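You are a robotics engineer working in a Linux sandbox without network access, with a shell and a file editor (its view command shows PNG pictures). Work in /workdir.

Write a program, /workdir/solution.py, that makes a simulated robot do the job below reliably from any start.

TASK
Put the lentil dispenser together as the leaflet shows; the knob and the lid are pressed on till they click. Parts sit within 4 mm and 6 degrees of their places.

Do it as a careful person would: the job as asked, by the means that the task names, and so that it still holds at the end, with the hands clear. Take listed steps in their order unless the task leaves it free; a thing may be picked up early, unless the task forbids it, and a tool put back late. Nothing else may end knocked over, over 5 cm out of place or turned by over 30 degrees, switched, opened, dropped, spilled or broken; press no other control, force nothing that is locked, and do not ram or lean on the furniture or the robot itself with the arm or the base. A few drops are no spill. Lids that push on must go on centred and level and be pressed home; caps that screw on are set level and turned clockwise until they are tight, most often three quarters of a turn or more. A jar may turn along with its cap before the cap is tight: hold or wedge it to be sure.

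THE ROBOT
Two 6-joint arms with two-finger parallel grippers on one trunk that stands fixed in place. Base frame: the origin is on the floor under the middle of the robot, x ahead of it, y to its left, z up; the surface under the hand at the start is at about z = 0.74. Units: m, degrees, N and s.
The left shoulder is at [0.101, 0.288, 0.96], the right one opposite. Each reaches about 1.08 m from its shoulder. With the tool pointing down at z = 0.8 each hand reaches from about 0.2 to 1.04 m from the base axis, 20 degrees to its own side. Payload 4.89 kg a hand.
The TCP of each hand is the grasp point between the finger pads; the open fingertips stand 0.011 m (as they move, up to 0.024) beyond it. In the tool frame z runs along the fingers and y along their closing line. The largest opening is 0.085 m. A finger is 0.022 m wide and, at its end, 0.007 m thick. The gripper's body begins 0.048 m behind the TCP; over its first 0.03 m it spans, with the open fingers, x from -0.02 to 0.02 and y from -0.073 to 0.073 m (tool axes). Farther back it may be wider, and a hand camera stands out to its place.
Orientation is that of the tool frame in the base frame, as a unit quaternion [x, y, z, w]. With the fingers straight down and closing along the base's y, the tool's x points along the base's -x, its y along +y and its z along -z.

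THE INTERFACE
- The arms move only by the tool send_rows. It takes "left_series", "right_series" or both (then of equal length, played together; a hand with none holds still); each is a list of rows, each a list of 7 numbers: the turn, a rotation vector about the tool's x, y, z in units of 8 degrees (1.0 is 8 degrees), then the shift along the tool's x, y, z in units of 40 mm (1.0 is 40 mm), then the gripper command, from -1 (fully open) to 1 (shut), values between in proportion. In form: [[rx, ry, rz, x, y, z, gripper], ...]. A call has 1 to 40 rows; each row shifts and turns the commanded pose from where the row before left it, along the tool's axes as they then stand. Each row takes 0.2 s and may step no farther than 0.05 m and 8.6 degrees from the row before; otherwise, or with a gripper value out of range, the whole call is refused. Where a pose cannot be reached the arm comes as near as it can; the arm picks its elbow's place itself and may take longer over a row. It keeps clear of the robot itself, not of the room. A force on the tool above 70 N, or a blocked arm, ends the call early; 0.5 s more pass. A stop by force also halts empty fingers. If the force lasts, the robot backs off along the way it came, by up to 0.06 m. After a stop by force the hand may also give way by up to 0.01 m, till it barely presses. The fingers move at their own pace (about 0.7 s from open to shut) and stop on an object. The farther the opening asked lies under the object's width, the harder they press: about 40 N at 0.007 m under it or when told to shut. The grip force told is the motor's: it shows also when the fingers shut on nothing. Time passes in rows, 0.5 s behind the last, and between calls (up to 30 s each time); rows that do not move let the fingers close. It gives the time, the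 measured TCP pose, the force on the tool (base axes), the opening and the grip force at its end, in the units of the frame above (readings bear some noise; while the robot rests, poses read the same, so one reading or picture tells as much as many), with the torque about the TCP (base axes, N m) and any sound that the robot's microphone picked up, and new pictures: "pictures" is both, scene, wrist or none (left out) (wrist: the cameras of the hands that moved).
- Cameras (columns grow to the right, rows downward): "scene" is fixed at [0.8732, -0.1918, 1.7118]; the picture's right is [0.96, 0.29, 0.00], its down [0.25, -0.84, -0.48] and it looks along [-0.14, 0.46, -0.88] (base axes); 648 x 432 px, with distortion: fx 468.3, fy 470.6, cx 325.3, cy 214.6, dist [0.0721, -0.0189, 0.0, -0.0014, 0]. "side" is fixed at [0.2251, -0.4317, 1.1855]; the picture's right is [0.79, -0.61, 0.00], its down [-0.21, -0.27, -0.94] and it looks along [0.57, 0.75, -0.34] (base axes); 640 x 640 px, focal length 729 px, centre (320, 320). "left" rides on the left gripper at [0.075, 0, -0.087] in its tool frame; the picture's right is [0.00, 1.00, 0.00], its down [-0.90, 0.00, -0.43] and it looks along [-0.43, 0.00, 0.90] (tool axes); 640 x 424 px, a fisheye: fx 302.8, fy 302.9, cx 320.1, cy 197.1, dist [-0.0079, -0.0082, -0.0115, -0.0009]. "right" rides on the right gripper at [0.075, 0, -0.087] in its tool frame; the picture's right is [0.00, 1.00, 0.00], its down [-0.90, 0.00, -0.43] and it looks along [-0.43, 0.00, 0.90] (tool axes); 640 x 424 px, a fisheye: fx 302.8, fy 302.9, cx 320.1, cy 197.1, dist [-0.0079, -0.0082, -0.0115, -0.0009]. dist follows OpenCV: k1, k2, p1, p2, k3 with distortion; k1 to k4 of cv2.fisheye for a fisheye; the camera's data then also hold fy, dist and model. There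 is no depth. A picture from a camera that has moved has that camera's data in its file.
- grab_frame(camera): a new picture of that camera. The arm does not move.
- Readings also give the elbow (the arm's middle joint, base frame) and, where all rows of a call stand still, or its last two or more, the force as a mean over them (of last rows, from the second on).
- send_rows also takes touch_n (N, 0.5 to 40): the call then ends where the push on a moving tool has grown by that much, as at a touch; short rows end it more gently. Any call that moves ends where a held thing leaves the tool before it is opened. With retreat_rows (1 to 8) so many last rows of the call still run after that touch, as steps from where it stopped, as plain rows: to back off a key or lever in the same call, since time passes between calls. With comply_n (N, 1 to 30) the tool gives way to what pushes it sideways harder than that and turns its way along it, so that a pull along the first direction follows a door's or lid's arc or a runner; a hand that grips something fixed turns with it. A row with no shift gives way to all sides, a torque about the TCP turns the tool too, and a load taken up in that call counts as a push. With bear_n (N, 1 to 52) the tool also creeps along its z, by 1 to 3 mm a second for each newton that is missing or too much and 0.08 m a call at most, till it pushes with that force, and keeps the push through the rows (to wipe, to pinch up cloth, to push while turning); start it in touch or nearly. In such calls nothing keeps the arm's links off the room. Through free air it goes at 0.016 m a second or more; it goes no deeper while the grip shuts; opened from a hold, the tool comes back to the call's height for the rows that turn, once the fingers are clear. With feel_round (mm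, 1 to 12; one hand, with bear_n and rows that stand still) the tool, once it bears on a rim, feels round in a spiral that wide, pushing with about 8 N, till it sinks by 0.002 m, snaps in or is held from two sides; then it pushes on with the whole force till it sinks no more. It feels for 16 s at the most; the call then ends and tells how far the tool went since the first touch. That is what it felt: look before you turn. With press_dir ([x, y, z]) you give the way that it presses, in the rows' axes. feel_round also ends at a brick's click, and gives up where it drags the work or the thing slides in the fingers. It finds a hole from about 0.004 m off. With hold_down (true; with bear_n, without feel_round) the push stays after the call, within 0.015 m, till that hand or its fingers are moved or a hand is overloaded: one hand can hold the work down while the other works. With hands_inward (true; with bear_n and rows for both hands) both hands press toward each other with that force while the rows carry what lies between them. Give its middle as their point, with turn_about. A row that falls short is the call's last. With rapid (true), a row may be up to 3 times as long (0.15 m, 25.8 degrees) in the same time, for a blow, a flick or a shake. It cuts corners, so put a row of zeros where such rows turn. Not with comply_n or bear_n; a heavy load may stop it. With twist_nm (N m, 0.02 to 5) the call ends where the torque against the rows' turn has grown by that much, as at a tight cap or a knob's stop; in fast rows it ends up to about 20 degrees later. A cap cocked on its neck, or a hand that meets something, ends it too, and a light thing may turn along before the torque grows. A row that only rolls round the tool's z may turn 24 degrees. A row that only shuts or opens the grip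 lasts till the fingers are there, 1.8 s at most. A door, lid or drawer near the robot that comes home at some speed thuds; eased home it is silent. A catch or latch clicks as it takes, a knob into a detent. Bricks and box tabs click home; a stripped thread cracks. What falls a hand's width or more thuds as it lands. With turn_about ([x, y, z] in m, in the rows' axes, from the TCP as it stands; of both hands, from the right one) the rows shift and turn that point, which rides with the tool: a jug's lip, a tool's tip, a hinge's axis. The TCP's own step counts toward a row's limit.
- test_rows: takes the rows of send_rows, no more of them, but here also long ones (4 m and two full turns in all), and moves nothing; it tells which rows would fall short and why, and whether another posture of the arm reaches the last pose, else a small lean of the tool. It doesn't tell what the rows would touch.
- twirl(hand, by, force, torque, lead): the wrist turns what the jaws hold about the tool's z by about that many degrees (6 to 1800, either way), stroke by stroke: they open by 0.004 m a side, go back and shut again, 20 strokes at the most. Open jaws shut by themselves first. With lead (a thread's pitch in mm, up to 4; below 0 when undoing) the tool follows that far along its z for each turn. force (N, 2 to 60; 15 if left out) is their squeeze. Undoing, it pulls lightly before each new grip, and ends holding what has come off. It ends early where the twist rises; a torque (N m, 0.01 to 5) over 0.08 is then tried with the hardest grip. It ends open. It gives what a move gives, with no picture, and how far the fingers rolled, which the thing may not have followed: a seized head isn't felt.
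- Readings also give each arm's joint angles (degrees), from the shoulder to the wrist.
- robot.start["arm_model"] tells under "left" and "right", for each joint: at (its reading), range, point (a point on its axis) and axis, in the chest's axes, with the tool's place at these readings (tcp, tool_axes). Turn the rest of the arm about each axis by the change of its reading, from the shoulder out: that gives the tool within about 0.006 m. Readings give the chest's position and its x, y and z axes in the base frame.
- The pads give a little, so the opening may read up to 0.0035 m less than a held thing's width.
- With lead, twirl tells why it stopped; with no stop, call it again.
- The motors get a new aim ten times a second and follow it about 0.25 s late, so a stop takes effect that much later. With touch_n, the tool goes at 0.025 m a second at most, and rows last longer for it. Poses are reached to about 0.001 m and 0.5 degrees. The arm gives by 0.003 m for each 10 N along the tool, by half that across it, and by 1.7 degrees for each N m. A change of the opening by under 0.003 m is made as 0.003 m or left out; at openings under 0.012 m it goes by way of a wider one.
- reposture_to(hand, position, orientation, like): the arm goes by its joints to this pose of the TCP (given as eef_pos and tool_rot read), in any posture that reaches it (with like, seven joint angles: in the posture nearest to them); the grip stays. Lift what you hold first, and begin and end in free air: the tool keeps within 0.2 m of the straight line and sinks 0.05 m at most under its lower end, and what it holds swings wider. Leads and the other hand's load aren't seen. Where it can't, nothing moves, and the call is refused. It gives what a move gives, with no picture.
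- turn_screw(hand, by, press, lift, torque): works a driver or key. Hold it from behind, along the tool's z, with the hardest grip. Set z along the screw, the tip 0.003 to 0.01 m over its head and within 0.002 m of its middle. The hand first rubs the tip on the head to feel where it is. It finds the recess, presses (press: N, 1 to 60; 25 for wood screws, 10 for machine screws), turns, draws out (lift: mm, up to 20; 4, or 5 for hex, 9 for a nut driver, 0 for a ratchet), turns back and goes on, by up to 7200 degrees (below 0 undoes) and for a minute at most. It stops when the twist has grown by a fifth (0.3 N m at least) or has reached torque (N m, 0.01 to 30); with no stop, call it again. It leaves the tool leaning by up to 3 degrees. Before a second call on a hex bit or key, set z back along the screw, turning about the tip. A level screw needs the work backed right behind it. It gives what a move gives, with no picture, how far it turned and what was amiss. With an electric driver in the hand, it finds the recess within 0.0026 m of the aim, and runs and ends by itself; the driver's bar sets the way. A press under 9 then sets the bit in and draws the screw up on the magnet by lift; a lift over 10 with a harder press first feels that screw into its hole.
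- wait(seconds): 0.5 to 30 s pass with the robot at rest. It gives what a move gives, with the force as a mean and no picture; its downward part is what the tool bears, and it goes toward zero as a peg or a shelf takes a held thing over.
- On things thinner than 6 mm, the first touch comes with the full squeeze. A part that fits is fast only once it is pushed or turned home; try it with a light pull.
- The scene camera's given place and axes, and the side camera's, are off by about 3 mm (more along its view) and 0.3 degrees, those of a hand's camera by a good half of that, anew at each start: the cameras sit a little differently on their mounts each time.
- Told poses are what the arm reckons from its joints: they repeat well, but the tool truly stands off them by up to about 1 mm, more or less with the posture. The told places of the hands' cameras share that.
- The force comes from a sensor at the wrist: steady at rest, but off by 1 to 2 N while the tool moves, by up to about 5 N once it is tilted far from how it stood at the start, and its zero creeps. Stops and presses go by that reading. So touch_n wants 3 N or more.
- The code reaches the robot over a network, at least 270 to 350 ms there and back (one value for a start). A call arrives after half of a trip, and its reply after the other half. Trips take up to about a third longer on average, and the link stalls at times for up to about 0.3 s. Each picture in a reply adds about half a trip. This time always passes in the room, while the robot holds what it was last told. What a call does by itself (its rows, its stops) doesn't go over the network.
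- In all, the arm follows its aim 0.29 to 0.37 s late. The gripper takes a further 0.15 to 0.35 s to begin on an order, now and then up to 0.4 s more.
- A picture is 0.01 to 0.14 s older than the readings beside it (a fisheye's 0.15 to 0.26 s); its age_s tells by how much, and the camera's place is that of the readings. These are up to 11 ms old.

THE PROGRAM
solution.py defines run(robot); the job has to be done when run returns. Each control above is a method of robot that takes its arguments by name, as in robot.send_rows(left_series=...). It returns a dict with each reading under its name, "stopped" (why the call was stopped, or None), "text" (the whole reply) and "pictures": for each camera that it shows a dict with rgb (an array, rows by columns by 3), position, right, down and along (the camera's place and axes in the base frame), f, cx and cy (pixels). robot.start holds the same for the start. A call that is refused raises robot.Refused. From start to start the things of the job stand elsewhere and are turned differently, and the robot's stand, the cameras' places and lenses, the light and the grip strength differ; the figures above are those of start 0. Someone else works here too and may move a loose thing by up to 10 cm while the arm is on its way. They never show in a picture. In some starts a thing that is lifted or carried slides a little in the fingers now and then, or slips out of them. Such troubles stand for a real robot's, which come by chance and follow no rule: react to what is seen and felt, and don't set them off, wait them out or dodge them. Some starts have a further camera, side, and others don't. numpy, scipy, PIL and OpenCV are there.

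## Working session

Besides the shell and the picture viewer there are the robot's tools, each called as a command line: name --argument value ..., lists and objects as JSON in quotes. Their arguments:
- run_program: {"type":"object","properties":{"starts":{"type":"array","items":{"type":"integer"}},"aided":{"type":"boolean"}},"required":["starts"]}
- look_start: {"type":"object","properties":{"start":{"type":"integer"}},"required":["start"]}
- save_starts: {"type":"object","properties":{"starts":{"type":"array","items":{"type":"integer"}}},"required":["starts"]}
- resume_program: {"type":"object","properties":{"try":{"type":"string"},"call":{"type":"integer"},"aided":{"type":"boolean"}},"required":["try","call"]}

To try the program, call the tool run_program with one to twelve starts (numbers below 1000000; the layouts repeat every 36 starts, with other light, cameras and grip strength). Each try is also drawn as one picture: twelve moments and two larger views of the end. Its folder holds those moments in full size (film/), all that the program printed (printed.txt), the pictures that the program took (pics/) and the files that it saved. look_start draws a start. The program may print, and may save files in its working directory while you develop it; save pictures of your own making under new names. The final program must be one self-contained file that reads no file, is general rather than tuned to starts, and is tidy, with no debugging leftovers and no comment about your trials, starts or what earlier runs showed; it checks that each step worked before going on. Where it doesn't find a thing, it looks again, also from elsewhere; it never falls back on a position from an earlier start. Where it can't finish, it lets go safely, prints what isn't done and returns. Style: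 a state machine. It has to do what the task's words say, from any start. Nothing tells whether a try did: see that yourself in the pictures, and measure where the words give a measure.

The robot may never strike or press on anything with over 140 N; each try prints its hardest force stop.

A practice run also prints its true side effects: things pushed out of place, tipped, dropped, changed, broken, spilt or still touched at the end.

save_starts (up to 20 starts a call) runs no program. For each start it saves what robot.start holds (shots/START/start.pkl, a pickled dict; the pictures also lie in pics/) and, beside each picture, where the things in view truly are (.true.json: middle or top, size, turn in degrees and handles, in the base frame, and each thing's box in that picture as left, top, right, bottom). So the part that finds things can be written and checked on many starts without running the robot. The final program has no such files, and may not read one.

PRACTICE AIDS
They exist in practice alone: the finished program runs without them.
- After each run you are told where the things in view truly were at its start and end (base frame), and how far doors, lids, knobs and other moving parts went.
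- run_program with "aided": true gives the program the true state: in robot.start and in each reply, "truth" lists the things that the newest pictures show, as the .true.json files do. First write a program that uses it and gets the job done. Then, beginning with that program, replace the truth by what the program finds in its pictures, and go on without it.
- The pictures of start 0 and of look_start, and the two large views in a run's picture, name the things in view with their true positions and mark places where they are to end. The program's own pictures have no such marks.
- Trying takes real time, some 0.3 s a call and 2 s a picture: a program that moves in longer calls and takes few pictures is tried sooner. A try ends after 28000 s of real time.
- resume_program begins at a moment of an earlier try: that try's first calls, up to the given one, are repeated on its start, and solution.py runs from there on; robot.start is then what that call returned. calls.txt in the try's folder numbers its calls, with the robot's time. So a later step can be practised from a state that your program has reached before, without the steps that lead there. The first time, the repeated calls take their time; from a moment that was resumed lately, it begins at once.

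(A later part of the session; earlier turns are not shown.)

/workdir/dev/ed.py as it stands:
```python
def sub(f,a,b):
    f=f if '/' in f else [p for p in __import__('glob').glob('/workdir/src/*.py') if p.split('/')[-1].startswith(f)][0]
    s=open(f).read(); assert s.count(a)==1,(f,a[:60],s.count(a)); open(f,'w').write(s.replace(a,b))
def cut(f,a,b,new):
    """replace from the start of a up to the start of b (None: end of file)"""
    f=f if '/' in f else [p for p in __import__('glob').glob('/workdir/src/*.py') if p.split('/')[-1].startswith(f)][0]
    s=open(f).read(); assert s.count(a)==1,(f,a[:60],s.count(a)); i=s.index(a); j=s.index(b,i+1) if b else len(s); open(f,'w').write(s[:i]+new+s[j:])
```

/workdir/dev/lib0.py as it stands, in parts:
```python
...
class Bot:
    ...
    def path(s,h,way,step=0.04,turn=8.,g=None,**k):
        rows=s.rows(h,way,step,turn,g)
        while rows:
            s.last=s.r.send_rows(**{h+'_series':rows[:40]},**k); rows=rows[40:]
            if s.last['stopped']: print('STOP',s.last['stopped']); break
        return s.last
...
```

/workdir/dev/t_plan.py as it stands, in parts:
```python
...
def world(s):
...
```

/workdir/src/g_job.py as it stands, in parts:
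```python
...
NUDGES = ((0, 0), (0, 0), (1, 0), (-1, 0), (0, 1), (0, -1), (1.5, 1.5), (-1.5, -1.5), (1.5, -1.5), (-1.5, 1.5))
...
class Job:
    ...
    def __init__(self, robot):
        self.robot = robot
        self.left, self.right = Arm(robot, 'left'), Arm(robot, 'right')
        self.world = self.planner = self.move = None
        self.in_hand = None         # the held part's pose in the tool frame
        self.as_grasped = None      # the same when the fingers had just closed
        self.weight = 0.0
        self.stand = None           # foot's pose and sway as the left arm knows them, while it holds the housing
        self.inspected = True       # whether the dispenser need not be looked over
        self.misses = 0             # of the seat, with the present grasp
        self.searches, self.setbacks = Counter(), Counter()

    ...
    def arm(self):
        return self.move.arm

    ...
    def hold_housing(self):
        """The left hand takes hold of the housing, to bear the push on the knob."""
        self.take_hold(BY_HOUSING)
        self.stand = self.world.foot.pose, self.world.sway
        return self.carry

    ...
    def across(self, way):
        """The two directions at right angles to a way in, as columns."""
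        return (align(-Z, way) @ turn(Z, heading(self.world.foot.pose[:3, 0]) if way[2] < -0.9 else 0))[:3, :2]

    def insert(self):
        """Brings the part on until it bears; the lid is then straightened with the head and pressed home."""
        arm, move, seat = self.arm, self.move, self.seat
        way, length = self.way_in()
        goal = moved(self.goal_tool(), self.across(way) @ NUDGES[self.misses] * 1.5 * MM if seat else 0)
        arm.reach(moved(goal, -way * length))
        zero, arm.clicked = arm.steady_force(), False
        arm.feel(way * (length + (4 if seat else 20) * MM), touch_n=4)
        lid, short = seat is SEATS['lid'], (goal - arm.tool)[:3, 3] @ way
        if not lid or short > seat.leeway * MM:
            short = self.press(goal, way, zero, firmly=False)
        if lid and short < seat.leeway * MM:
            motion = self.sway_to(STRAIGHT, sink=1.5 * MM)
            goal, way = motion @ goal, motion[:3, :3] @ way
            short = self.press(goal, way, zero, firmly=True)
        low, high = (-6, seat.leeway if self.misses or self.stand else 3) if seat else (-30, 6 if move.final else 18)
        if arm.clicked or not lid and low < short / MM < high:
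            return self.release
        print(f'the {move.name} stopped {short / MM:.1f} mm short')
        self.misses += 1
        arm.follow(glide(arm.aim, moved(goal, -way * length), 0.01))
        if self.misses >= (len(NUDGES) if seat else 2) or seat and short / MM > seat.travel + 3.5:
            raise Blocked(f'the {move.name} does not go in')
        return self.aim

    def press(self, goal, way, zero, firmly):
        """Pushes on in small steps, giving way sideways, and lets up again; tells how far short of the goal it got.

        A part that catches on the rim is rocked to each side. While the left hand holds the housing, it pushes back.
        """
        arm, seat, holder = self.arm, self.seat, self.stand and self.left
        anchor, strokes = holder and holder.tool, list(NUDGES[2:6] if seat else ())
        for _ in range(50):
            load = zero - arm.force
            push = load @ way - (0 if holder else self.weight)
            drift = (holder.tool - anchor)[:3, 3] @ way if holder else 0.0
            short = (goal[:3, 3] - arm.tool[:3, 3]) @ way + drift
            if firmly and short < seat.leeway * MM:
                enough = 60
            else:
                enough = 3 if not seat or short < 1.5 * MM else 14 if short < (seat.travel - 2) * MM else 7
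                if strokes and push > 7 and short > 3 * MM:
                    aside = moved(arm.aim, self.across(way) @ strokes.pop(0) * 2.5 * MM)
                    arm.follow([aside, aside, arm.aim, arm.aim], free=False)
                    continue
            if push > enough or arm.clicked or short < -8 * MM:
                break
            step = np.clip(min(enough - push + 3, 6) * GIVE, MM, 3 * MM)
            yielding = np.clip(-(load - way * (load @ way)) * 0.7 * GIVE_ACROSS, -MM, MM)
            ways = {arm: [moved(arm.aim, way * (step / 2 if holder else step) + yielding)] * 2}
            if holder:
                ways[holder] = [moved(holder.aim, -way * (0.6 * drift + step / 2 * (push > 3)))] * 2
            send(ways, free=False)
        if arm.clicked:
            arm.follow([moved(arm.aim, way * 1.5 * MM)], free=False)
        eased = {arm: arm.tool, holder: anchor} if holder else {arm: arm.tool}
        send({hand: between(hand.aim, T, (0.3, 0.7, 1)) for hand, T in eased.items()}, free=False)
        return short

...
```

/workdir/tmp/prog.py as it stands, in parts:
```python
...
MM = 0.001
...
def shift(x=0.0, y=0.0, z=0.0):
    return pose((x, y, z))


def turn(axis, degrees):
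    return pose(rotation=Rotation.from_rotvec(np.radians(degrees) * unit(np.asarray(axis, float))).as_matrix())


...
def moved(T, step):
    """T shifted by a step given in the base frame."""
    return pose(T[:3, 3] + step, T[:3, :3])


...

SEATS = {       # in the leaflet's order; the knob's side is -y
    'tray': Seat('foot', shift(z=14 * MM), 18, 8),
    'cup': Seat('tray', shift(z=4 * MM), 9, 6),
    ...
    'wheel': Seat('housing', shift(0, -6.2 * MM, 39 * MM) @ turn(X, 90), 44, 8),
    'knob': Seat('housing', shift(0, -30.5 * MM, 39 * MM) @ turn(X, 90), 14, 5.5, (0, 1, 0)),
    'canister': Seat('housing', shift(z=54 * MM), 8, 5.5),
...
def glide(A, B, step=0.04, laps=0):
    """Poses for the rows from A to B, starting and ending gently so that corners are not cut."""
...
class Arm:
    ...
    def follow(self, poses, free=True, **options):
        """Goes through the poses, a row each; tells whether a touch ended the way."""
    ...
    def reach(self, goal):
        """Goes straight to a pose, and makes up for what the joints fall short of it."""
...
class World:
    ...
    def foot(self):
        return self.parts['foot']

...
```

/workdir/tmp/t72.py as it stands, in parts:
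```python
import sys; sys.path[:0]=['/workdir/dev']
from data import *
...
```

```bash
cd /workdir; python3 - <<'E'
import sys; sys.path[:0]=['/workdir/dev']
from ed import *
sub('g','''        self.inspected = True       # whether''','''        self.anchor = None          # that hand's pose when it took hold
        self.inspected = True       # whether''')
sub('g','''        self.stand = self.world.foot.pose, self.world.sway
''','''        self.stand, self.anchor = (self.world.foot.pose, self.world.sway), self.left.tool
''')
sub('g','''        anchor, strokes = holder and holder.tool, list(NUDGES[2:6] if seat else ())
''','''        strokes = [np.multiply(nudge, (3.5 if holder else 2.5) * MM) for nudge in NUDGES[2:6] if seat]
''')
sub('g','(holder.tool - anchor)[:3, 3]','(holder.tool - self.anchor)[:3, 3]')
sub('g','self.across(way) @ strokes.pop(0) * 2.5 * MM)','self.across(way) @ strokes.pop(0))')
sub('g','holder: anchor}','holder: self.anchor}')
sub('g','''        arm.follow(glide(arm.aim, moved(goal, -way * length), 0.01))
''','''        arm.follow(glide(arm.aim, moved(goal, -way * length), 0.01))
        if self.stand:
            self.left.reach(self.anchor)
''')
sub('b',"""shift(0, -30.5 * MM, 39 * MM) @ turn(X, 90), 14, 5.5, (0, 1, 0)),""","""shift(0, -30.5 * MM, 40.2 * MM) @ turn(X, 90), 14, 5.5, (0, 1, 0)),""")
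sub('b',"""SEATS = {       # in the leaflet's order; the knob's side is -y
""","""# In the leaflet's order. The knob's side is -y; it is aimed a little high, since the axle can lift but not sink.
SEATS = {
""")
E
./build.sh dev/probe.py; grep -n "def press" -A34 src/g_job.py | sed -n 1,36p
```

```text
2393 solution.py
378:    def press(self, goal, way, zero, firmly):
379-        """Pushes on in small steps, giving way sideways, and lets up again; tells how far short of the goal it got.
380-
381-        A part that catches on the rim is rocked to each side. While the left hand holds the housing, it pushes back.
382-        """
383-        arm, seat, holder = self.arm, self.seat, self.stand and self.left
384-        strokes = [np.multiply(nudge, (3.5 if holder else 2.5) * MM) for nudge in NUDGES[2:6] if seat]
385-        for _ in range(50):
386-            load = zero - arm.force
387-            push = load @ way - (0 if holder else self.weight)
388-            drift = (holder.tool - self.anchor)[:3, 3] @ way if holder else 0.0
389-            short = (goal[:3, 3] - arm.tool[:3, 3]) @ way + drift
390-            if firmly and short < seat.leeway * MM:
391-                enough = 60
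392-            else:
393-                enough = 3 if not seat or short < 1.5 * MM else 14 if short < (seat.travel - 2) * MM else 7
394-                if strokes and push > 7 and short > 3 * MM:
395-                    aside = moved(arm.aim, self.across(way) @ strokes.pop(0))
396-                    arm.follow([aside, aside, arm.aim, arm.aim], free=False)
397-                    continue
398-            if push > enough or arm.clicked or short < -8 * MM:
399-                break
400-            step = np.clip(min(enough - push + 3, 6) * GIVE, MM, 3 * MM)
401-            yielding = np.clip(-(load - way * (load @ way)) * 0.7 * GIVE_ACROSS, -MM, MM)
402-            ways = {arm: [moved(arm.aim, way * (step / 2 if holder else step) + yielding)] * 2}
403-            if holder:
404-                ways[holder] = [moved(holder.aim, -way * (0.6 * drift + step / 2 * (push > 3)))] * 2
405-            send(ways, free=False)
406-        if arm.clicked:
407-            arm.follow([moved(arm.aim, way * 1.5 * MM)], free=False)
408-        eased = {arm: arm.tool, holder: self.anchor} if holder else {arm: arm.tool}
409-        send({hand: between(hand.aim, T, (0.3, 0.7, 1)) for hand, T in eased.items()}, free=False)
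410-        return short
411-
412-    def sway_to(self, lean, sink=0.0):
--
```

run_program --starts '[130,137,123,132,111,58,59,63,66,70]' --aided true

```text
start 130: the program ran to its end; ended at 748 s after 356 calls; force stops 0; side effects: none; picture: runs/035_start130/film.png
truly, at the start (base frame, m): dispenser foot middle [0.762, 0.296, 0.772], turned -4.0 degrees; spill tray middle [0.852, 0.455, 0.762], turned 28.0 degrees; catch cup middle [0.672, 0.629, 0.777], turned -120.0 degrees; post middle [0.699, 0.455, 0.798], turned -90.0 degrees; post middle [0.699, 0.515, 0.798], turned -90.0 degrees; bridge middle [0.86, 0.645, 0.766], turned -128.0 degrees; wheel housing middle [0.849, 0.127, 0.787], turned 34.0 degrees; paddle wheel middle [0.713, 0.185, 0.775], turned -90.0 degrees; canister middle [0.835, -0.007, 0.794], turned 117.0 degrees; turning knob middle [0.75, 0.116, 0.766], turned -55.0 degrees; canister lid middle [0.708, -0.053, 0.769], turned -137.0 degrees; checked napkin middle [0.82, -0.192, 0.761], its own corners [[0.827, -0.147, 0.741], [0.717, -0.17, 0.742], [0.845, -0.2, 0.78], [0.909, -0.246, 0.741]], 27% lying open
truly, at the end (base frame, m): dispenser foot middle [0.762, 0.296, 0.772], turned -4.0 degrees; spill tray middle [0.762, 0.297, 0.776], turned -4.0 degrees; catch cup middle [0.763, 0.297, 0.795], turned -155.0 degrees; post middle [0.705, 0.3, 0.812], turned -94.0 degrees; post middle [0.82, 0.291, 0.812], turned -94.0 degrees; bridge middle [0.763, 0.296, 0.85], turned 176.0 degrees; wheel housing middle [0.764, 0.297, 0.879], turned 176.0 degrees; paddle wheel middle [0.763, 0.292, 0.887], turned -4.0 degrees; canister middle [0.764, 0.297, 0.94], turned 176.0 degrees; turning knob middle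 [0.76, 0.256, 0.887], turned 176.0 degrees; canister lid middle [0.764, 0.297, 0.986], turned -94.0 degrees; door lever middle [0.489, 0.972, 1.021], turned to -0.0 degrees (shut 0.0, open 40.0); checked napkin middle [0.82, -0.192, 0.761], its own corners [[0.827, -0.147, 0.741], [0.717, -0.17, 0.742], [0.845, -0.2, 0.78], [0.909, -0.246, 0.741]], 27% lying open
truly, parts that move: door lever turns from 0 (shut) to 40 (open) degrees: -0 at the start, -0 to -0 on the way, -0 at the end
the knob stopped 14.2 mm short
the canister stopped 3.1 mm short
The dispenser is put together.
real s 1134 rows/pics [911.  78.] cpu 89 setbacks {}

start 137: the program ran to its end; ended at 818 s after 386 calls; force stops 0; side effects: none; picture: runs/035_start137/film.png
truly, at the start (base frame, m): dispenser foot middle [0.694, 0.355, 0.772], turned -98.0 degrees; spill tray middle [0.829, 0.447, 0.762], turned 1.0 degrees; catch cup middle [0.689, 0.622, 0.777], turned -100.0 degrees; post middle [0.699, 0.455, 0.798], turned -90.0 degrees; post middle [0.699, 0.515, 0.798], turned -90.0 degrees; bridge middle [0.807, 0.675, 0.759], turned 89.0 degrees; wheel housing middle [0.797, 0.126, 0.787], turned 89.0 degrees; paddle wheel middle [0.713, 0.185, 0.775], turned -90.0 degrees; canister middle [0.663, -0.055, 0.794], turned 29.0 degrees; turning knob middle [0.907, 0.077, 0.766], turned -74.0 degrees; canister lid middle [0.817, -0.049, 0.769], turned 110.0 degrees; checked napkin middle [0.82, -0.192, 0.761], its own corners [[0.827, -0.147, 0.741], [0.717, -0.17, 0.742], [0.845, -0.2, 0.78], [0.909, -0.246, 0.741]], 27% lying open; dispenser board middle [0.774, 0.32, 0.758], turned -90.0 degrees
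truly, at the end (base frame, m): dispenser foot middle [0.694, 0.354, 0.772], turned -87.0 degrees; spill tray middle [0.693, 0.353, 0.776], turned 93.0 degrees; catch cup middle [0.694, 0.354, 0.795], turned -126.0 degrees; post middle [0.691, 0.412, 0.812], turned -87.0 degrees; post middle [0.697, 0.296, 0.812], turned -87.0 degrees; bridge middle [0.694, 0.355, 0.85], turned 93.0 degrees; wheel housing middle [0.695, 0.355, 0.879], turned 93.0 degrees; paddle wheel middle [0.69, 0.355, 0.887], turned -87.0 degrees; canister middle [0.695, 0.356, 0.94], turned 93.0 degrees; turning knob middle [0.654, 0.353, 0.887], turned -87.0 degrees; canister lid middle [0.695, 0.356, 0.986], turned -177.0 degrees; door lever middle [0.489, 0.972, 1.021], turned to -0.0 degrees (shut 0.0, open 40.0); checked napkin middle [0.82, -0.192, 0.761], its own corners [[0.827, -0.147, 0.741], [0.717, -0.17, 0.742], [0.845, -0.2, 0.78], [0.909, -0.246, 0.741]], 27% lying open
truly, parts that move: door lever turns from 0 (shut) to 40 (open) degrees: -0 at the start, -0 to -0 on the way, -0 at the end
the knob stopped 11.5 mm short
the canister stopped 4.2 mm short
The dispenser is put together.
real s 1177 rows/pics [946.  81.] cpu 96 setbacks {}

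start 123: the program ran to its end; ended at 1092 s after 501 calls; force stops 0; side effects: none; picture: runs/035_start123/film.png
truly, at the start (base frame, m): dispenser foot middle [0.785, 0.346, 0.772], turned -3.0 degrees; spill tray middle [0.839, 0.48, 0.762], turned -90.0 degrees; catch cup middle [0.73, 0.648, 0.777], turned -40.0 degrees; post middle [0.699, 0.455, 0.798], turned -90.0 degrees; post middle [0.699, 0.515, 0.798], turned -90.0 degrees; bridge middle [0.893, 0.701, 0.759], turned -156.0 degrees; wheel housing middle [0.98, -0.02, 0.768], turned -161.0 degrees; paddle wheel middle [0.713, 0.185, 0.775], turned -90.0 degrees; canister middle [0.801, 0.071, 0.794], turned 95.0 degrees; turning knob middle [0.887, 0.078, 0.766], turned 88.0 degrees; canister lid middle [0.696, 0.03, 0.769], turned -73.0 degrees; dispenser board middle [0.774, 0.32, 0.758], turned -90.0 degrees; checked napkin middle [0.82, -0.192, 0.761], its own corners [[0.827, -0.147, 0.741], [0.717, -0.17, 0.742], [0.845, -0.2, 0.78], [0.909, -0.246, 0.741]], 27% lying open
truly, at the end (base frame, m): dispenser foot middle [0.785, 0.344, 0.772], turned -13.0 degrees; spill tray middle [0.784, 0.343, 0.776], turned 167.0 degrees; catch cup middle [0.784, 0.343, 0.795], turned -67.0 degrees; post middle [0.728, 0.356, 0.812], turned -103.0 degrees; post middle [0.841, 0.331, 0.812], turned -103.0 degrees; bridge middle [0.784, 0.344, 0.85], turned 167.0 degrees; wheel housing middle [0.785, 0.345, 0.879], turned 167.0 degrees; paddle wheel middle [0.784, 0.34, 0.887], turned -13.0 degrees; canister middle [0.784, 0.345, 0.94], turned 167.0 degrees; turning knob middle [0.776, 0.305, 0.887], turned 167.0 degrees; canister lid middle [0.784, 0.345, 0.986], turned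 -103.0 degrees; door lever middle [0.489, 0.972, 1.021], turned to -0.0 degrees (shut 0.0, open 40.0); checked napkin middle [0.82, -0.192, 0.761], its own corners [[0.827, -0.147, 0.741], [0.717, -0.17, 0.742], [0.845, -0.2, 0.78], [0.909, -0.246, 0.741]], 27% lying open
truly, parts that move: door lever turns from 0 (shut) to 40 (open) degrees: -0 at the start, -0 to -0 on the way, -0 at the end
carry: the part left the fingers
The dispenser is put together.
real s 1370 rows/pics [1078.  126.] cpu 118 setbacks {'bridge': 1}

start 132: the program ran to its end; ended at 741 s after 347 calls; force stops 0; side effects: none; picture: runs/035_start132/film.png
truly, at the start (base frame, m): dispenser foot middle [0.7, 0.319, 0.772], turned 124.0 degrees; spill tray middle [0.85, 0.437, 0.762], turned 100.0 degrees; catch cup middle [0.763, 0.6, 0.777], turned 19.0 degrees; post middle [0.699, 0.455, 0.798], turned -90.0 degrees; post middle [0.699, 0.515, 0.798], turned -90.0 degrees; bridge middle [0.876, 0.655, 0.766], turned -118.0 degrees; wheel housing middle [0.871, 0.148, 0.787], turned -43.0 degrees; paddle wheel middle [0.713, 0.185, 0.775], turned -90.0 degrees; canister middle [0.905, 0.0, 0.794], turned -112.0 degrees; turning knob middle [0.689, -0.088, 0.75], turned -162.0 degrees; canister lid middle [0.753, 0.01, 0.769], turned 56.0 degrees; dispenser board middle [0.774, 0.32, 0.758], turned -90.0 degrees; checked napkin middle [0.82, -0.192, 0.761], its own corners [[0.827, -0.147, 0.741], [0.717, -0.17, 0.742], [0.845, -0.2, 0.78], [0.909, -0.246, 0.741]], 27% lying open
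truly, at the end (base frame, m): dispenser foot middle [0.7, 0.319, 0.772], turned 124.0 degrees; spill tray middle [0.701, 0.32, 0.776], turned -57.0 degrees; catch cup middle [0.701, 0.319, 0.795], turned -8.0 degrees; post middle [0.732, 0.271, 0.812], turned -56.0 degrees; post middle [0.668, 0.367, 0.812], turned -56.0 degrees; bridge middle [0.7, 0.319, 0.85], turned 124.0 degrees; wheel housing middle [0.7, 0.32, 0.879], turned -56.0 degrees; paddle wheel middle [0.696, 0.318, 0.887], turned -57.0 degrees; canister middle [0.7, 0.321, 0.94], turned 124.0 degrees; turning knob middle [0.666, 0.298, 0.887], turned 123.0 degrees; canister lid middle [0.7, 0.321, 0.986], turned 33.0 degrees; door lever middle [0.489, 0.972, 1.021], turned to -0.0 degrees (shut 0.0, open 40.0); checked napkin middle [0.82, -0.192, 0.761], its own corners [[0.827, -0.147, 0.741], [0.717, -0.17, 0.742], [0.845, -0.2, 0.78], [0.909, -0.246, 0.741]], 27% lying open
truly, parts that move: door lever turns from 0 (shut) to 40 (open) degrees: -0 at the start, -0 to -0 on the way, -0 at the end
carry: the part left the fingers
approach: the wheel is no longer where it was
The dispenser is put together.
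real s 1041 rows/pics [806.  82.] cpu 88 setbacks {'cup': 1, 'wheel': 1}

start 111: the program ran to its end; ended at 585 s after 284 calls; force stops 0; side effects: none; picture: runs/035_start111/film.png
truly, at the start (base frame, m): dispenser foot middle [0.746, 0.336, 0.772], turned -80.0 degrees; spill tray middle [0.839, 0.48, 0.762], turned -90.0 degrees; catch cup middle [0.716, 0.663, 0.777], turned -179.0 degrees; post middle [0.699, 0.455, 0.798], turned -90.0 degrees; post middle [0.699, 0.515, 0.798], turned -90.0 degrees; bridge middle [0.838, 0.687, 0.759], turned -46.0 degrees; wheel housing middle [0.826, 0.172, 0.787], turned 68.0 degrees; paddle wheel middle [0.713, 0.185, 0.775], turned -90.0 degrees; canister middle [0.833, -0.055, 0.794], turned -3.0 degrees; turning knob middle [0.677, 0.079, 0.766], turned -119.0 degrees; canister lid middle [0.845, 0.058, 0.769], turned -88.0 degrees; checked napkin middle [0.82, -0.192, 0.761], its own corners [[0.827, -0.147, 0.741], [0.717, -0.17, 0.742], [0.845, -0.2, 0.78], [0.909, -0.246, 0.741]], 27% lying open
truly, at the end (base frame, m): dispenser foot middle [0.747, 0.336, 0.772], turned -80.0 degrees; spill tray middle [0.748, 0.335, 0.776], turned 100.0 degrees; catch cup middle [0.748, 0.336, 0.795], turned 161.0 degrees; post middle [0.737, 0.393, 0.812], turned -80.0 degrees; post middle [0.757, 0.278, 0.812], turned -80.0 degrees; bridge middle [0.776, 0.409, 0.77], turned -43.0 degrees; wheel housing middle [0.826, 0.172, 0.787], turned 68.0 degrees; paddle wheel middle [0.713, 0.185, 0.775], turned -90.0 degrees; canister middle [0.833, -0.055, 0.794], turned -3.0 degrees; turning knob middle [0.677, 0.079, 0.766], turned -119.0 degrees; canister lid middle [0.845, 0.058,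 0.769], turned -88.0 degrees; door lever middle [0.489, 0.972, 1.021], turned to -0.0 degrees (shut 0.0, open 40.0); checked napkin middle [0.82, -0.192, 0.761], its own corners [[0.827, -0.147, 0.741], [0.717, -0.17, 0.742], [0.845, -0.2, 0.78], [0.909, -0.246, 0.741]], 27% lying open
truly, parts that move: door lever turns from 0 (shut) to 40 (open) degrees: -0 at the start, -0 to -0 on the way, -0 at the end
the first post stopped 17.6 mm short
the first post stopped 17.5 mm short
carry: the part left the fingers
approach: the bridge is no longer where it was
approach: the bridge is no longer where it was
choose: the bridge is not found
Not done: the bridge, the housing, the wheel, the knob, the canister, the lid.
real s 688 rows/pics [487.  93.] cpu 61 setbacks {'bridge': 4}

start 58: the program ran to its end; ended at 778 s after 391 calls; force stops 0; side effects: none; picture: runs/035_start58/film.png
truly, at the start (base frame, m): dispenser foot middle [0.762, 0.296, 0.772], turned -4.0 degrees; spill tray middle [0.852, 0.455, 0.762], turned 28.0 degrees; catch cup middle [0.672, 0.629, 0.777], turned -120.0 degrees; post middle [0.699, 0.455, 0.798], turned -90.0 degrees; post middle [0.699, 0.515, 0.798], turned -90.0 degrees; bridge middle [0.86, 0.645, 0.766], turned -128.0 degrees; wheel housing middle [0.849, 0.127, 0.787], turned 34.0 degrees; paddle wheel middle [0.713, 0.185, 0.775], turned -90.0 degrees; canister middle [0.835, -0.007, 0.794], turned 117.0 degrees; turning knob middle [0.75, 0.116, 0.766], turned -55.0 degrees; canister lid middle [0.708, -0.053, 0.769], turned -137.0 degrees; checked napkin middle [0.82, -0.192, 0.761], its own corners [[0.827, -0.146, 0.741], [0.717, -0.17, 0.742], [0.845, -0.199, 0.78], [0.909, -0.246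, 0.741]], 27% lying open; dispenser board middle [0.774, 0.32, 0.758], turned -90.0 degrees
truly, at the end (base frame, m): dispenser foot middle [0.762, 0.296, 0.772], turned -4.0 degrees; spill tray middle [0.762, 0.296, 0.776], turned -4.0 degrees; catch cup middle [0.763, 0.295, 0.795], turned -154.0 degrees; post middle [0.704, 0.3, 0.812], turned -94.0 degrees; post middle [0.82, 0.291, 0.812], turned -94.0 degrees; bridge middle [0.762, 0.296, 0.85], turned 176.0 degrees; wheel housing middle [0.762, 0.297, 0.879], turned 176.0 degrees; paddle wheel middle [0.761, 0.292, 0.887], turned -4.0 degrees; canister middle [0.761, 0.297, 0.94], turned 86.0 degrees; turning knob middle [0.758, 0.256, 0.887], turned 176.0 degrees; canister lid middle [0.761, 0.297, 0.986], turned -94.0 degrees; door lever middle [0.489, 0.972, 1.021], turned to -0.0 degrees (shut 0.0, open 40.0); checked napkin middle [0.82, -0.192, 0.761], its own corners [[0.827, -0.146, 0.741], [0.717, -0.17, 0.742], [0.845, -0.199, 0.78], [0.909, -0.246, 0.741]], 27% lying open
truly, parts that move: door lever turns from 0 (shut) to 40 (open) degrees: -0 at the start, -0 to -0 on the way, -0 at the end
the knob stopped 11.5 mm short
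the knob stopped 11.8 mm short
the knob stopped 11.8 mm short
The dispenser is put together.
real s 1214 rows/pics [979.  88.] cpu 91 setbacks {}

start 59: the program ran to its end; ended at 991 s after 453 calls; force stops 0; side effects: none; picture: runs/035_start59/film.png
truly, at the start (base frame, m): dispenser foot middle [0.801, 0.327, 0.772], turned 119.0 degrees; spill tray middle [0.839, 0.48, 0.762], turned -90.0 degrees; catch cup middle [0.704, 0.585, 0.777], turned -90.0 degrees; post middle [0.699, 0.455, 0.798], turned -90.0 degrees; post middle [0.699, 0.515, 0.798], turned -90.0 degrees; bridge middle [0.825, 0.682, 0.766], turned -25.0 degrees; wheel housing middle [0.865, 0.166, 0.787], turned 57.0 degrees; paddle wheel middle [0.713, 0.185, 0.775], turned -90.0 degrees; canister middle [0.847, -0.022, 0.794], turned -148.0 degrees; turning knob middle [0.738, 0.111, 0.766], turned -78.0 degrees; canister lid middle [0.689, 0.027, 0.769], turned 163.0 degrees; checked napkin middle [0.82, -0.192, 0.761], its own corners [[0.827, -0.147, 0.741], [0.717, -0.17, 0.742], [0.845, -0.2, 0.78], [0.909, -0.246, 0.741]], 27% lying open
truly, at the end (base frame, m): dispenser foot middle [0.801, 0.327, 0.772], turned 120.0 degrees; spill tray middle [0.802, 0.328, 0.776], turned 119.0 degrees; catch cup middle [0.802, 0.326, 0.795], turned -117.0 degrees; post middle [0.773, 0.377, 0.812], turned -60.0 degrees; post middle [0.83, 0.276, 0.812], turned -60.0 degrees; bridge middle [0.802, 0.326, 0.85], turned -60.0 degrees; wheel housing middle [0.803, 0.326, 0.879], turned 120.0 degrees; paddle wheel middle [0.798, 0.324, 0.887], turned -61.0 degrees; canister middle [0.803, 0.326, 0.94], turned 29.0 degrees; turning knob middle [0.767, 0.306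, 0.887], turned -61.0 degrees; canister lid middle [0.803, 0.326, 0.986], turned 120.0 degrees; door lever middle [0.489, 0.972, 1.021], turned to -0.0 degrees (shut 0.0, open 40.0); checked napkin middle [0.82, -0.192, 0.761], its own corners [[0.827, -0.147, 0.741], [0.717, -0.17, 0.742], [0.845, -0.2, 0.78], [0.909, -0.246, 0.741]], 27% lying open
truly, parts that move: door lever turns from 0 (shut) to 40 (open) degrees: -0 at the start, -0 to -0 on the way, -0 at the end
grasp: the bridge is not between the fingers
carry: the part left the fingers
the housing stopped 4.1 mm short
carry: the part left the fingers
The dispenser is put together.
real s 1289 rows/pics [1015.  112.] cpu 106 setbacks {'bridge': 2, 'canister': 1}

start 63: the program ran to its end; ended at 715 s after 350 calls; force stops 0; side effects: none; picture: runs/035_start63/film.png
truly, at the start (base frame, m): dispenser foot middle [0.774, 0.32, 0.772], turned -90.0 degrees; spill tray middle [0.877, 0.472, 0.762], turned -104.0 degrees; catch cup middle [0.69, 0.672, 0.777], turned 167.0 degrees; post middle [0.699, 0.455, 0.798], turned -90.0 degrees; post middle [0.699, 0.515, 0.798], turned -90.0 degrees; bridge middle [0.788, 0.676, 0.759], turned 103.0 degrees; wheel housing middle [0.891, 0.195, 0.787], turned 12.0 degrees; paddle wheel middle [0.713, 0.185, 0.775], turned -90.0 degrees; canister middle [0.855, -0.022, 0.794], turned 167.0 degrees; turning knob middle [0.681, 0.115, 0.766], turned 46.0 degrees; canister lid middle [0.666, -0.057, 0.769], turned -65.0 degrees; checked napkin middle [0.82, -0.192, 0.761], its own corners [[0.827, -0.146, 0.741], [0.717, -0.17, 0.742], [0.845, -0.199, 0.78], [0.909, -0.246, 0.741]], 27% lying open; dispenser board middle [0.774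, 0.32, 0.758], turned -90.0 degrees
truly, at the end (base frame, m): dispenser foot middle [0.772, 0.321, 0.772], turned -80.0 degrees; spill tray middle [0.772, 0.321, 0.776], turned 100.0 degrees; catch cup middle [0.772, 0.322, 0.795], turned 148.0 degrees; post middle [0.762, 0.378, 0.812], turned -80.0 degrees; post middle [0.781, 0.264, 0.812], turned -80.0 degrees; bridge middle [0.772, 0.321, 0.85], turned -80.0 degrees; wheel housing middle [0.773, 0.322, 0.879], turned 100.0 degrees; paddle wheel middle [0.768, 0.322, 0.887], turned -81.0 degrees; canister middle [0.773, 0.323, 0.94], turned 99.0 degrees; turning knob middle [0.732, 0.316, 0.887], turned 99.0 degrees; canister lid middle [0.772, 0.323, 0.986], turned -81.0 degrees; door lever middle [0.489, 0.972, 1.021], turned to -0.0 degrees (shut 0.0, open 40.0); checked napkin middle [0.82, -0.192, 0.761], its own corners [[0.827, -0.146, 0.741], [0.717, -0.17, 0.742], [0.845, -0.199, 0.78], [0.909, -0.246, 0.741]], 27% lying open
truly, parts that move: door lever turns from 0 (shut) to 40 (open) degrees: -0 at the start, -0 to -0 on the way, -0 at the end
The dispenser is put together.
real s 1050 rows/pics [823.  86.] cpu 84 setbacks {}

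start 66: the program ran to its end; ended at 699 s after 330 calls; force stops 0; side effects: none; picture: runs/035_start66/film.png
truly, at the start (base frame, m): dispenser foot middle [0.794, 0.35, 0.772], turned -173.0 degrees; spill tray middle [0.839, 0.48, 0.762], turned -90.0 degrees; catch cup middle [0.749, 0.617, 0.777], turned 79.0 degrees; post middle [0.699, 0.455, 0.798], turned -90.0 degrees; post middle [0.699, 0.515, 0.798], turned -90.0 degrees; bridge middle [0.839, 0.62, 0.766], turned -90.0 degrees; wheel housing middle [0.887, 0.217, 0.787], turned 70.0 degrees; paddle wheel middle [0.713, 0.185, 0.775], turned -90.0 degrees; canister middle [0.849, 0.075, 0.794], turned -90.0 degrees; turning knob middle [0.743, 0.089, 0.766], turned -118.0 degrees; canister lid middle [0.804, -0.017, 0.769], turned 176.0 degrees; checked napkin middle [0.82, -0.192, 0.761], its own corners [[0.827, -0.147, 0.741], [0.717, -0.17, 0.742], [0.845, -0.2, 0.78], [0.909, -0.246, 0.741]], 27% lying open; dispenser board middle [0.774, 0.32, 0.758], turned -90.0 degrees; door lever middle [0.489, 0.972, 1.021], turned to -0.0 degrees (shut 0.0, open 40.0)
truly, at the end (base frame, m): dispenser foot middle [0.792, 0.349, 0.772], turned -12.0 degrees; spill tray middle [0.791, 0.348, 0.776], turned 168.0 degrees; catch cup middle [0.792, 0.348, 0.795], turned 51.0 degrees; post middle [0.735, 0.361, 0.812], turned -102.0 degrees; post middle [0.849, 0.336, 0.812], turned -102.0 degrees; bridge middle [0.792, 0.349, 0.85], turned 168.0 degrees; wheel housing middle [0.791, 0.35, 0.879], turned 168.0 degrees; paddle wheel middle [0.79, 0.345, 0.887], turned -13.0 degrees; canister middle [0.791, 0.35, 0.94], turned -12.0 degrees; turning knob middle [0.783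, 0.309, 0.887], turned 167.0 degrees; canister lid middle [0.79, 0.35, 0.986], turned 168.0 degrees; door lever middle [0.489, 0.972, 1.021], turned to -0.0 degrees (shut 0.0, open 40.0); checked napkin middle [0.82, -0.192, 0.761], its own corners [[0.827, -0.147, 0.741], [0.717, -0.17, 0.742], [0.845, -0.2, 0.78], [0.909, -0.246, 0.741]], 27% lying open
truly, parts that move: door lever turns from 0 (shut) to 40 (open) degrees: -0 at the start, -0 to -0 on the way, -0 at the end
The dispenser is put together.
real s 993 rows/pics [788.  74.] cpu 82 setbacks {}

start 70: the program ran to its end; ended at 687 s after 337 calls; force stops 0; side effects: none; picture: runs/035_start70/film.png
truly, at the start (base frame, m): dispenser foot middle [0.815, 0.332, 0.772], turned 0.0 degrees; spill tray middle [0.839, 0.467, 0.762], turned -150.0 degrees; catch cup middle [0.651, 0.661, 0.777], turned -168.0 degrees; post middle [0.699, 0.455, 0.798], turned -90.0 degrees; post middle [0.699, 0.515, 0.798], turned -90.0 degrees; bridge middle [0.807, 0.658, 0.766], turned 59.0 degrees; wheel housing middle [0.894, 0.181, 0.787], turned 79.0 degrees; paddle wheel middle [0.713, 0.185, 0.775], turned -90.0 degrees; canister middle [0.831, 0.011, 0.794], turned -25.0 degrees; turning knob middle [0.703, 0.081, 0.766], turned 152.0 degrees; canister lid middle [0.663, -0.058, 0.769], turned 49.0 degrees; checked napkin middle [0.82, -0.192, 0.761], its own corners [[0.827, -0.147, 0.741], [0.717, -0.17, 0.742], [0.845, -0.2, 0.78], [0.909, -0.246, 0.741]], 27% lying open; door lever middle [0.489, 0.972, 1.021], turned to -0.0 degrees (shut 0.0, open 40.0)
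truly, at the end (base frame, m): dispenser foot middle [0.818, 0.33, 0.772], turned -19.0 degrees; spill tray middle [0.817, 0.329, 0.776], turned 161.0 degrees; catch cup middle [0.818, 0.329, 0.795], turned 173.0 degrees; post middle [0.763, 0.349, 0.812], turned -109.0 degrees; post middle [0.873, 0.31, 0.812], turned -109.0 degrees; bridge middle [0.818, 0.33, 0.85], turned -19.0 degrees; wheel housing middle [0.818, 0.33, 0.879], turned 161.0 degrees; paddle wheel middle [0.817, 0.326, 0.887], turned -19.0 degrees; canister middle [0.818, 0.331, 0.94], turned 71.0 degrees; turning knob middle [0.805, 0.292, 0.887], turned -19.0 degrees; canister lid middle [0.818, 0.33, 0.986], turned 71.0 degrees; door lever middle [0.489, 0.972, 1.021], turned to -0.0 degrees (shut 0.0, open 40.0); checked napkin middle [0.82, -0.192, 0.761], its own corners [[0.827, -0.147, 0.741], [0.717, -0.17, 0.742], [0.845, -0.2, 0.78], [0.909, -0.246, 0.741]], 27% lying open
truly, parts that move: door lever turns from 0 (shut) to 40 (open) degrees: -0 at the start, -0 to -0 on the way, -0 at the end
The dispenser is put together.
real s 974 rows/pics [773.  73.] cpu 78 setbacks {}
```

```bash
cd /workdir; ls runs | tail -20; cat build.sh; wc -l src/*.py; cat runs/035_start111/printed.txt | tail -40
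```

```text
034_start129
034_start130
034_start131
034_start132
034_start133
034_start134
034_start135
034_start136
034_start137
034_start138
035_start111
035_start123
035_start130
035_start132
035_start137
035_start58
035_start59
035_start63
035_start66
035_start70
#!/bin/bash
# usage: build.sh [extra dev file appended]
cd /workdir; cat src/*.py > tmp/prog.py; cat tmp/prog.py "$@" > solution.py; python3 -m py_compile solution.py && wc -l solution.py
   102 src/a_base.py
   396 src/b_shapes.py
   169 src/c_arm.py
   384 src/d_vision.py
   320 src/e_world.py
   350 src/f_plan.py
   585 src/g_job.py
  2306 total
the first post stopped 17.6 mm short
the first post stopped 17.5 mm short
carry: the part left the fingers
approach: the bridge is no longer where it was
approach: the bridge is no longer where it was
choose: the bridge is not found
Not done: the bridge, the housing, the wheel, the knob, the canister, the lid.
real s 688 rows/pics [487.  93.] cpu 61 setbacks {'bridge': 4}
```

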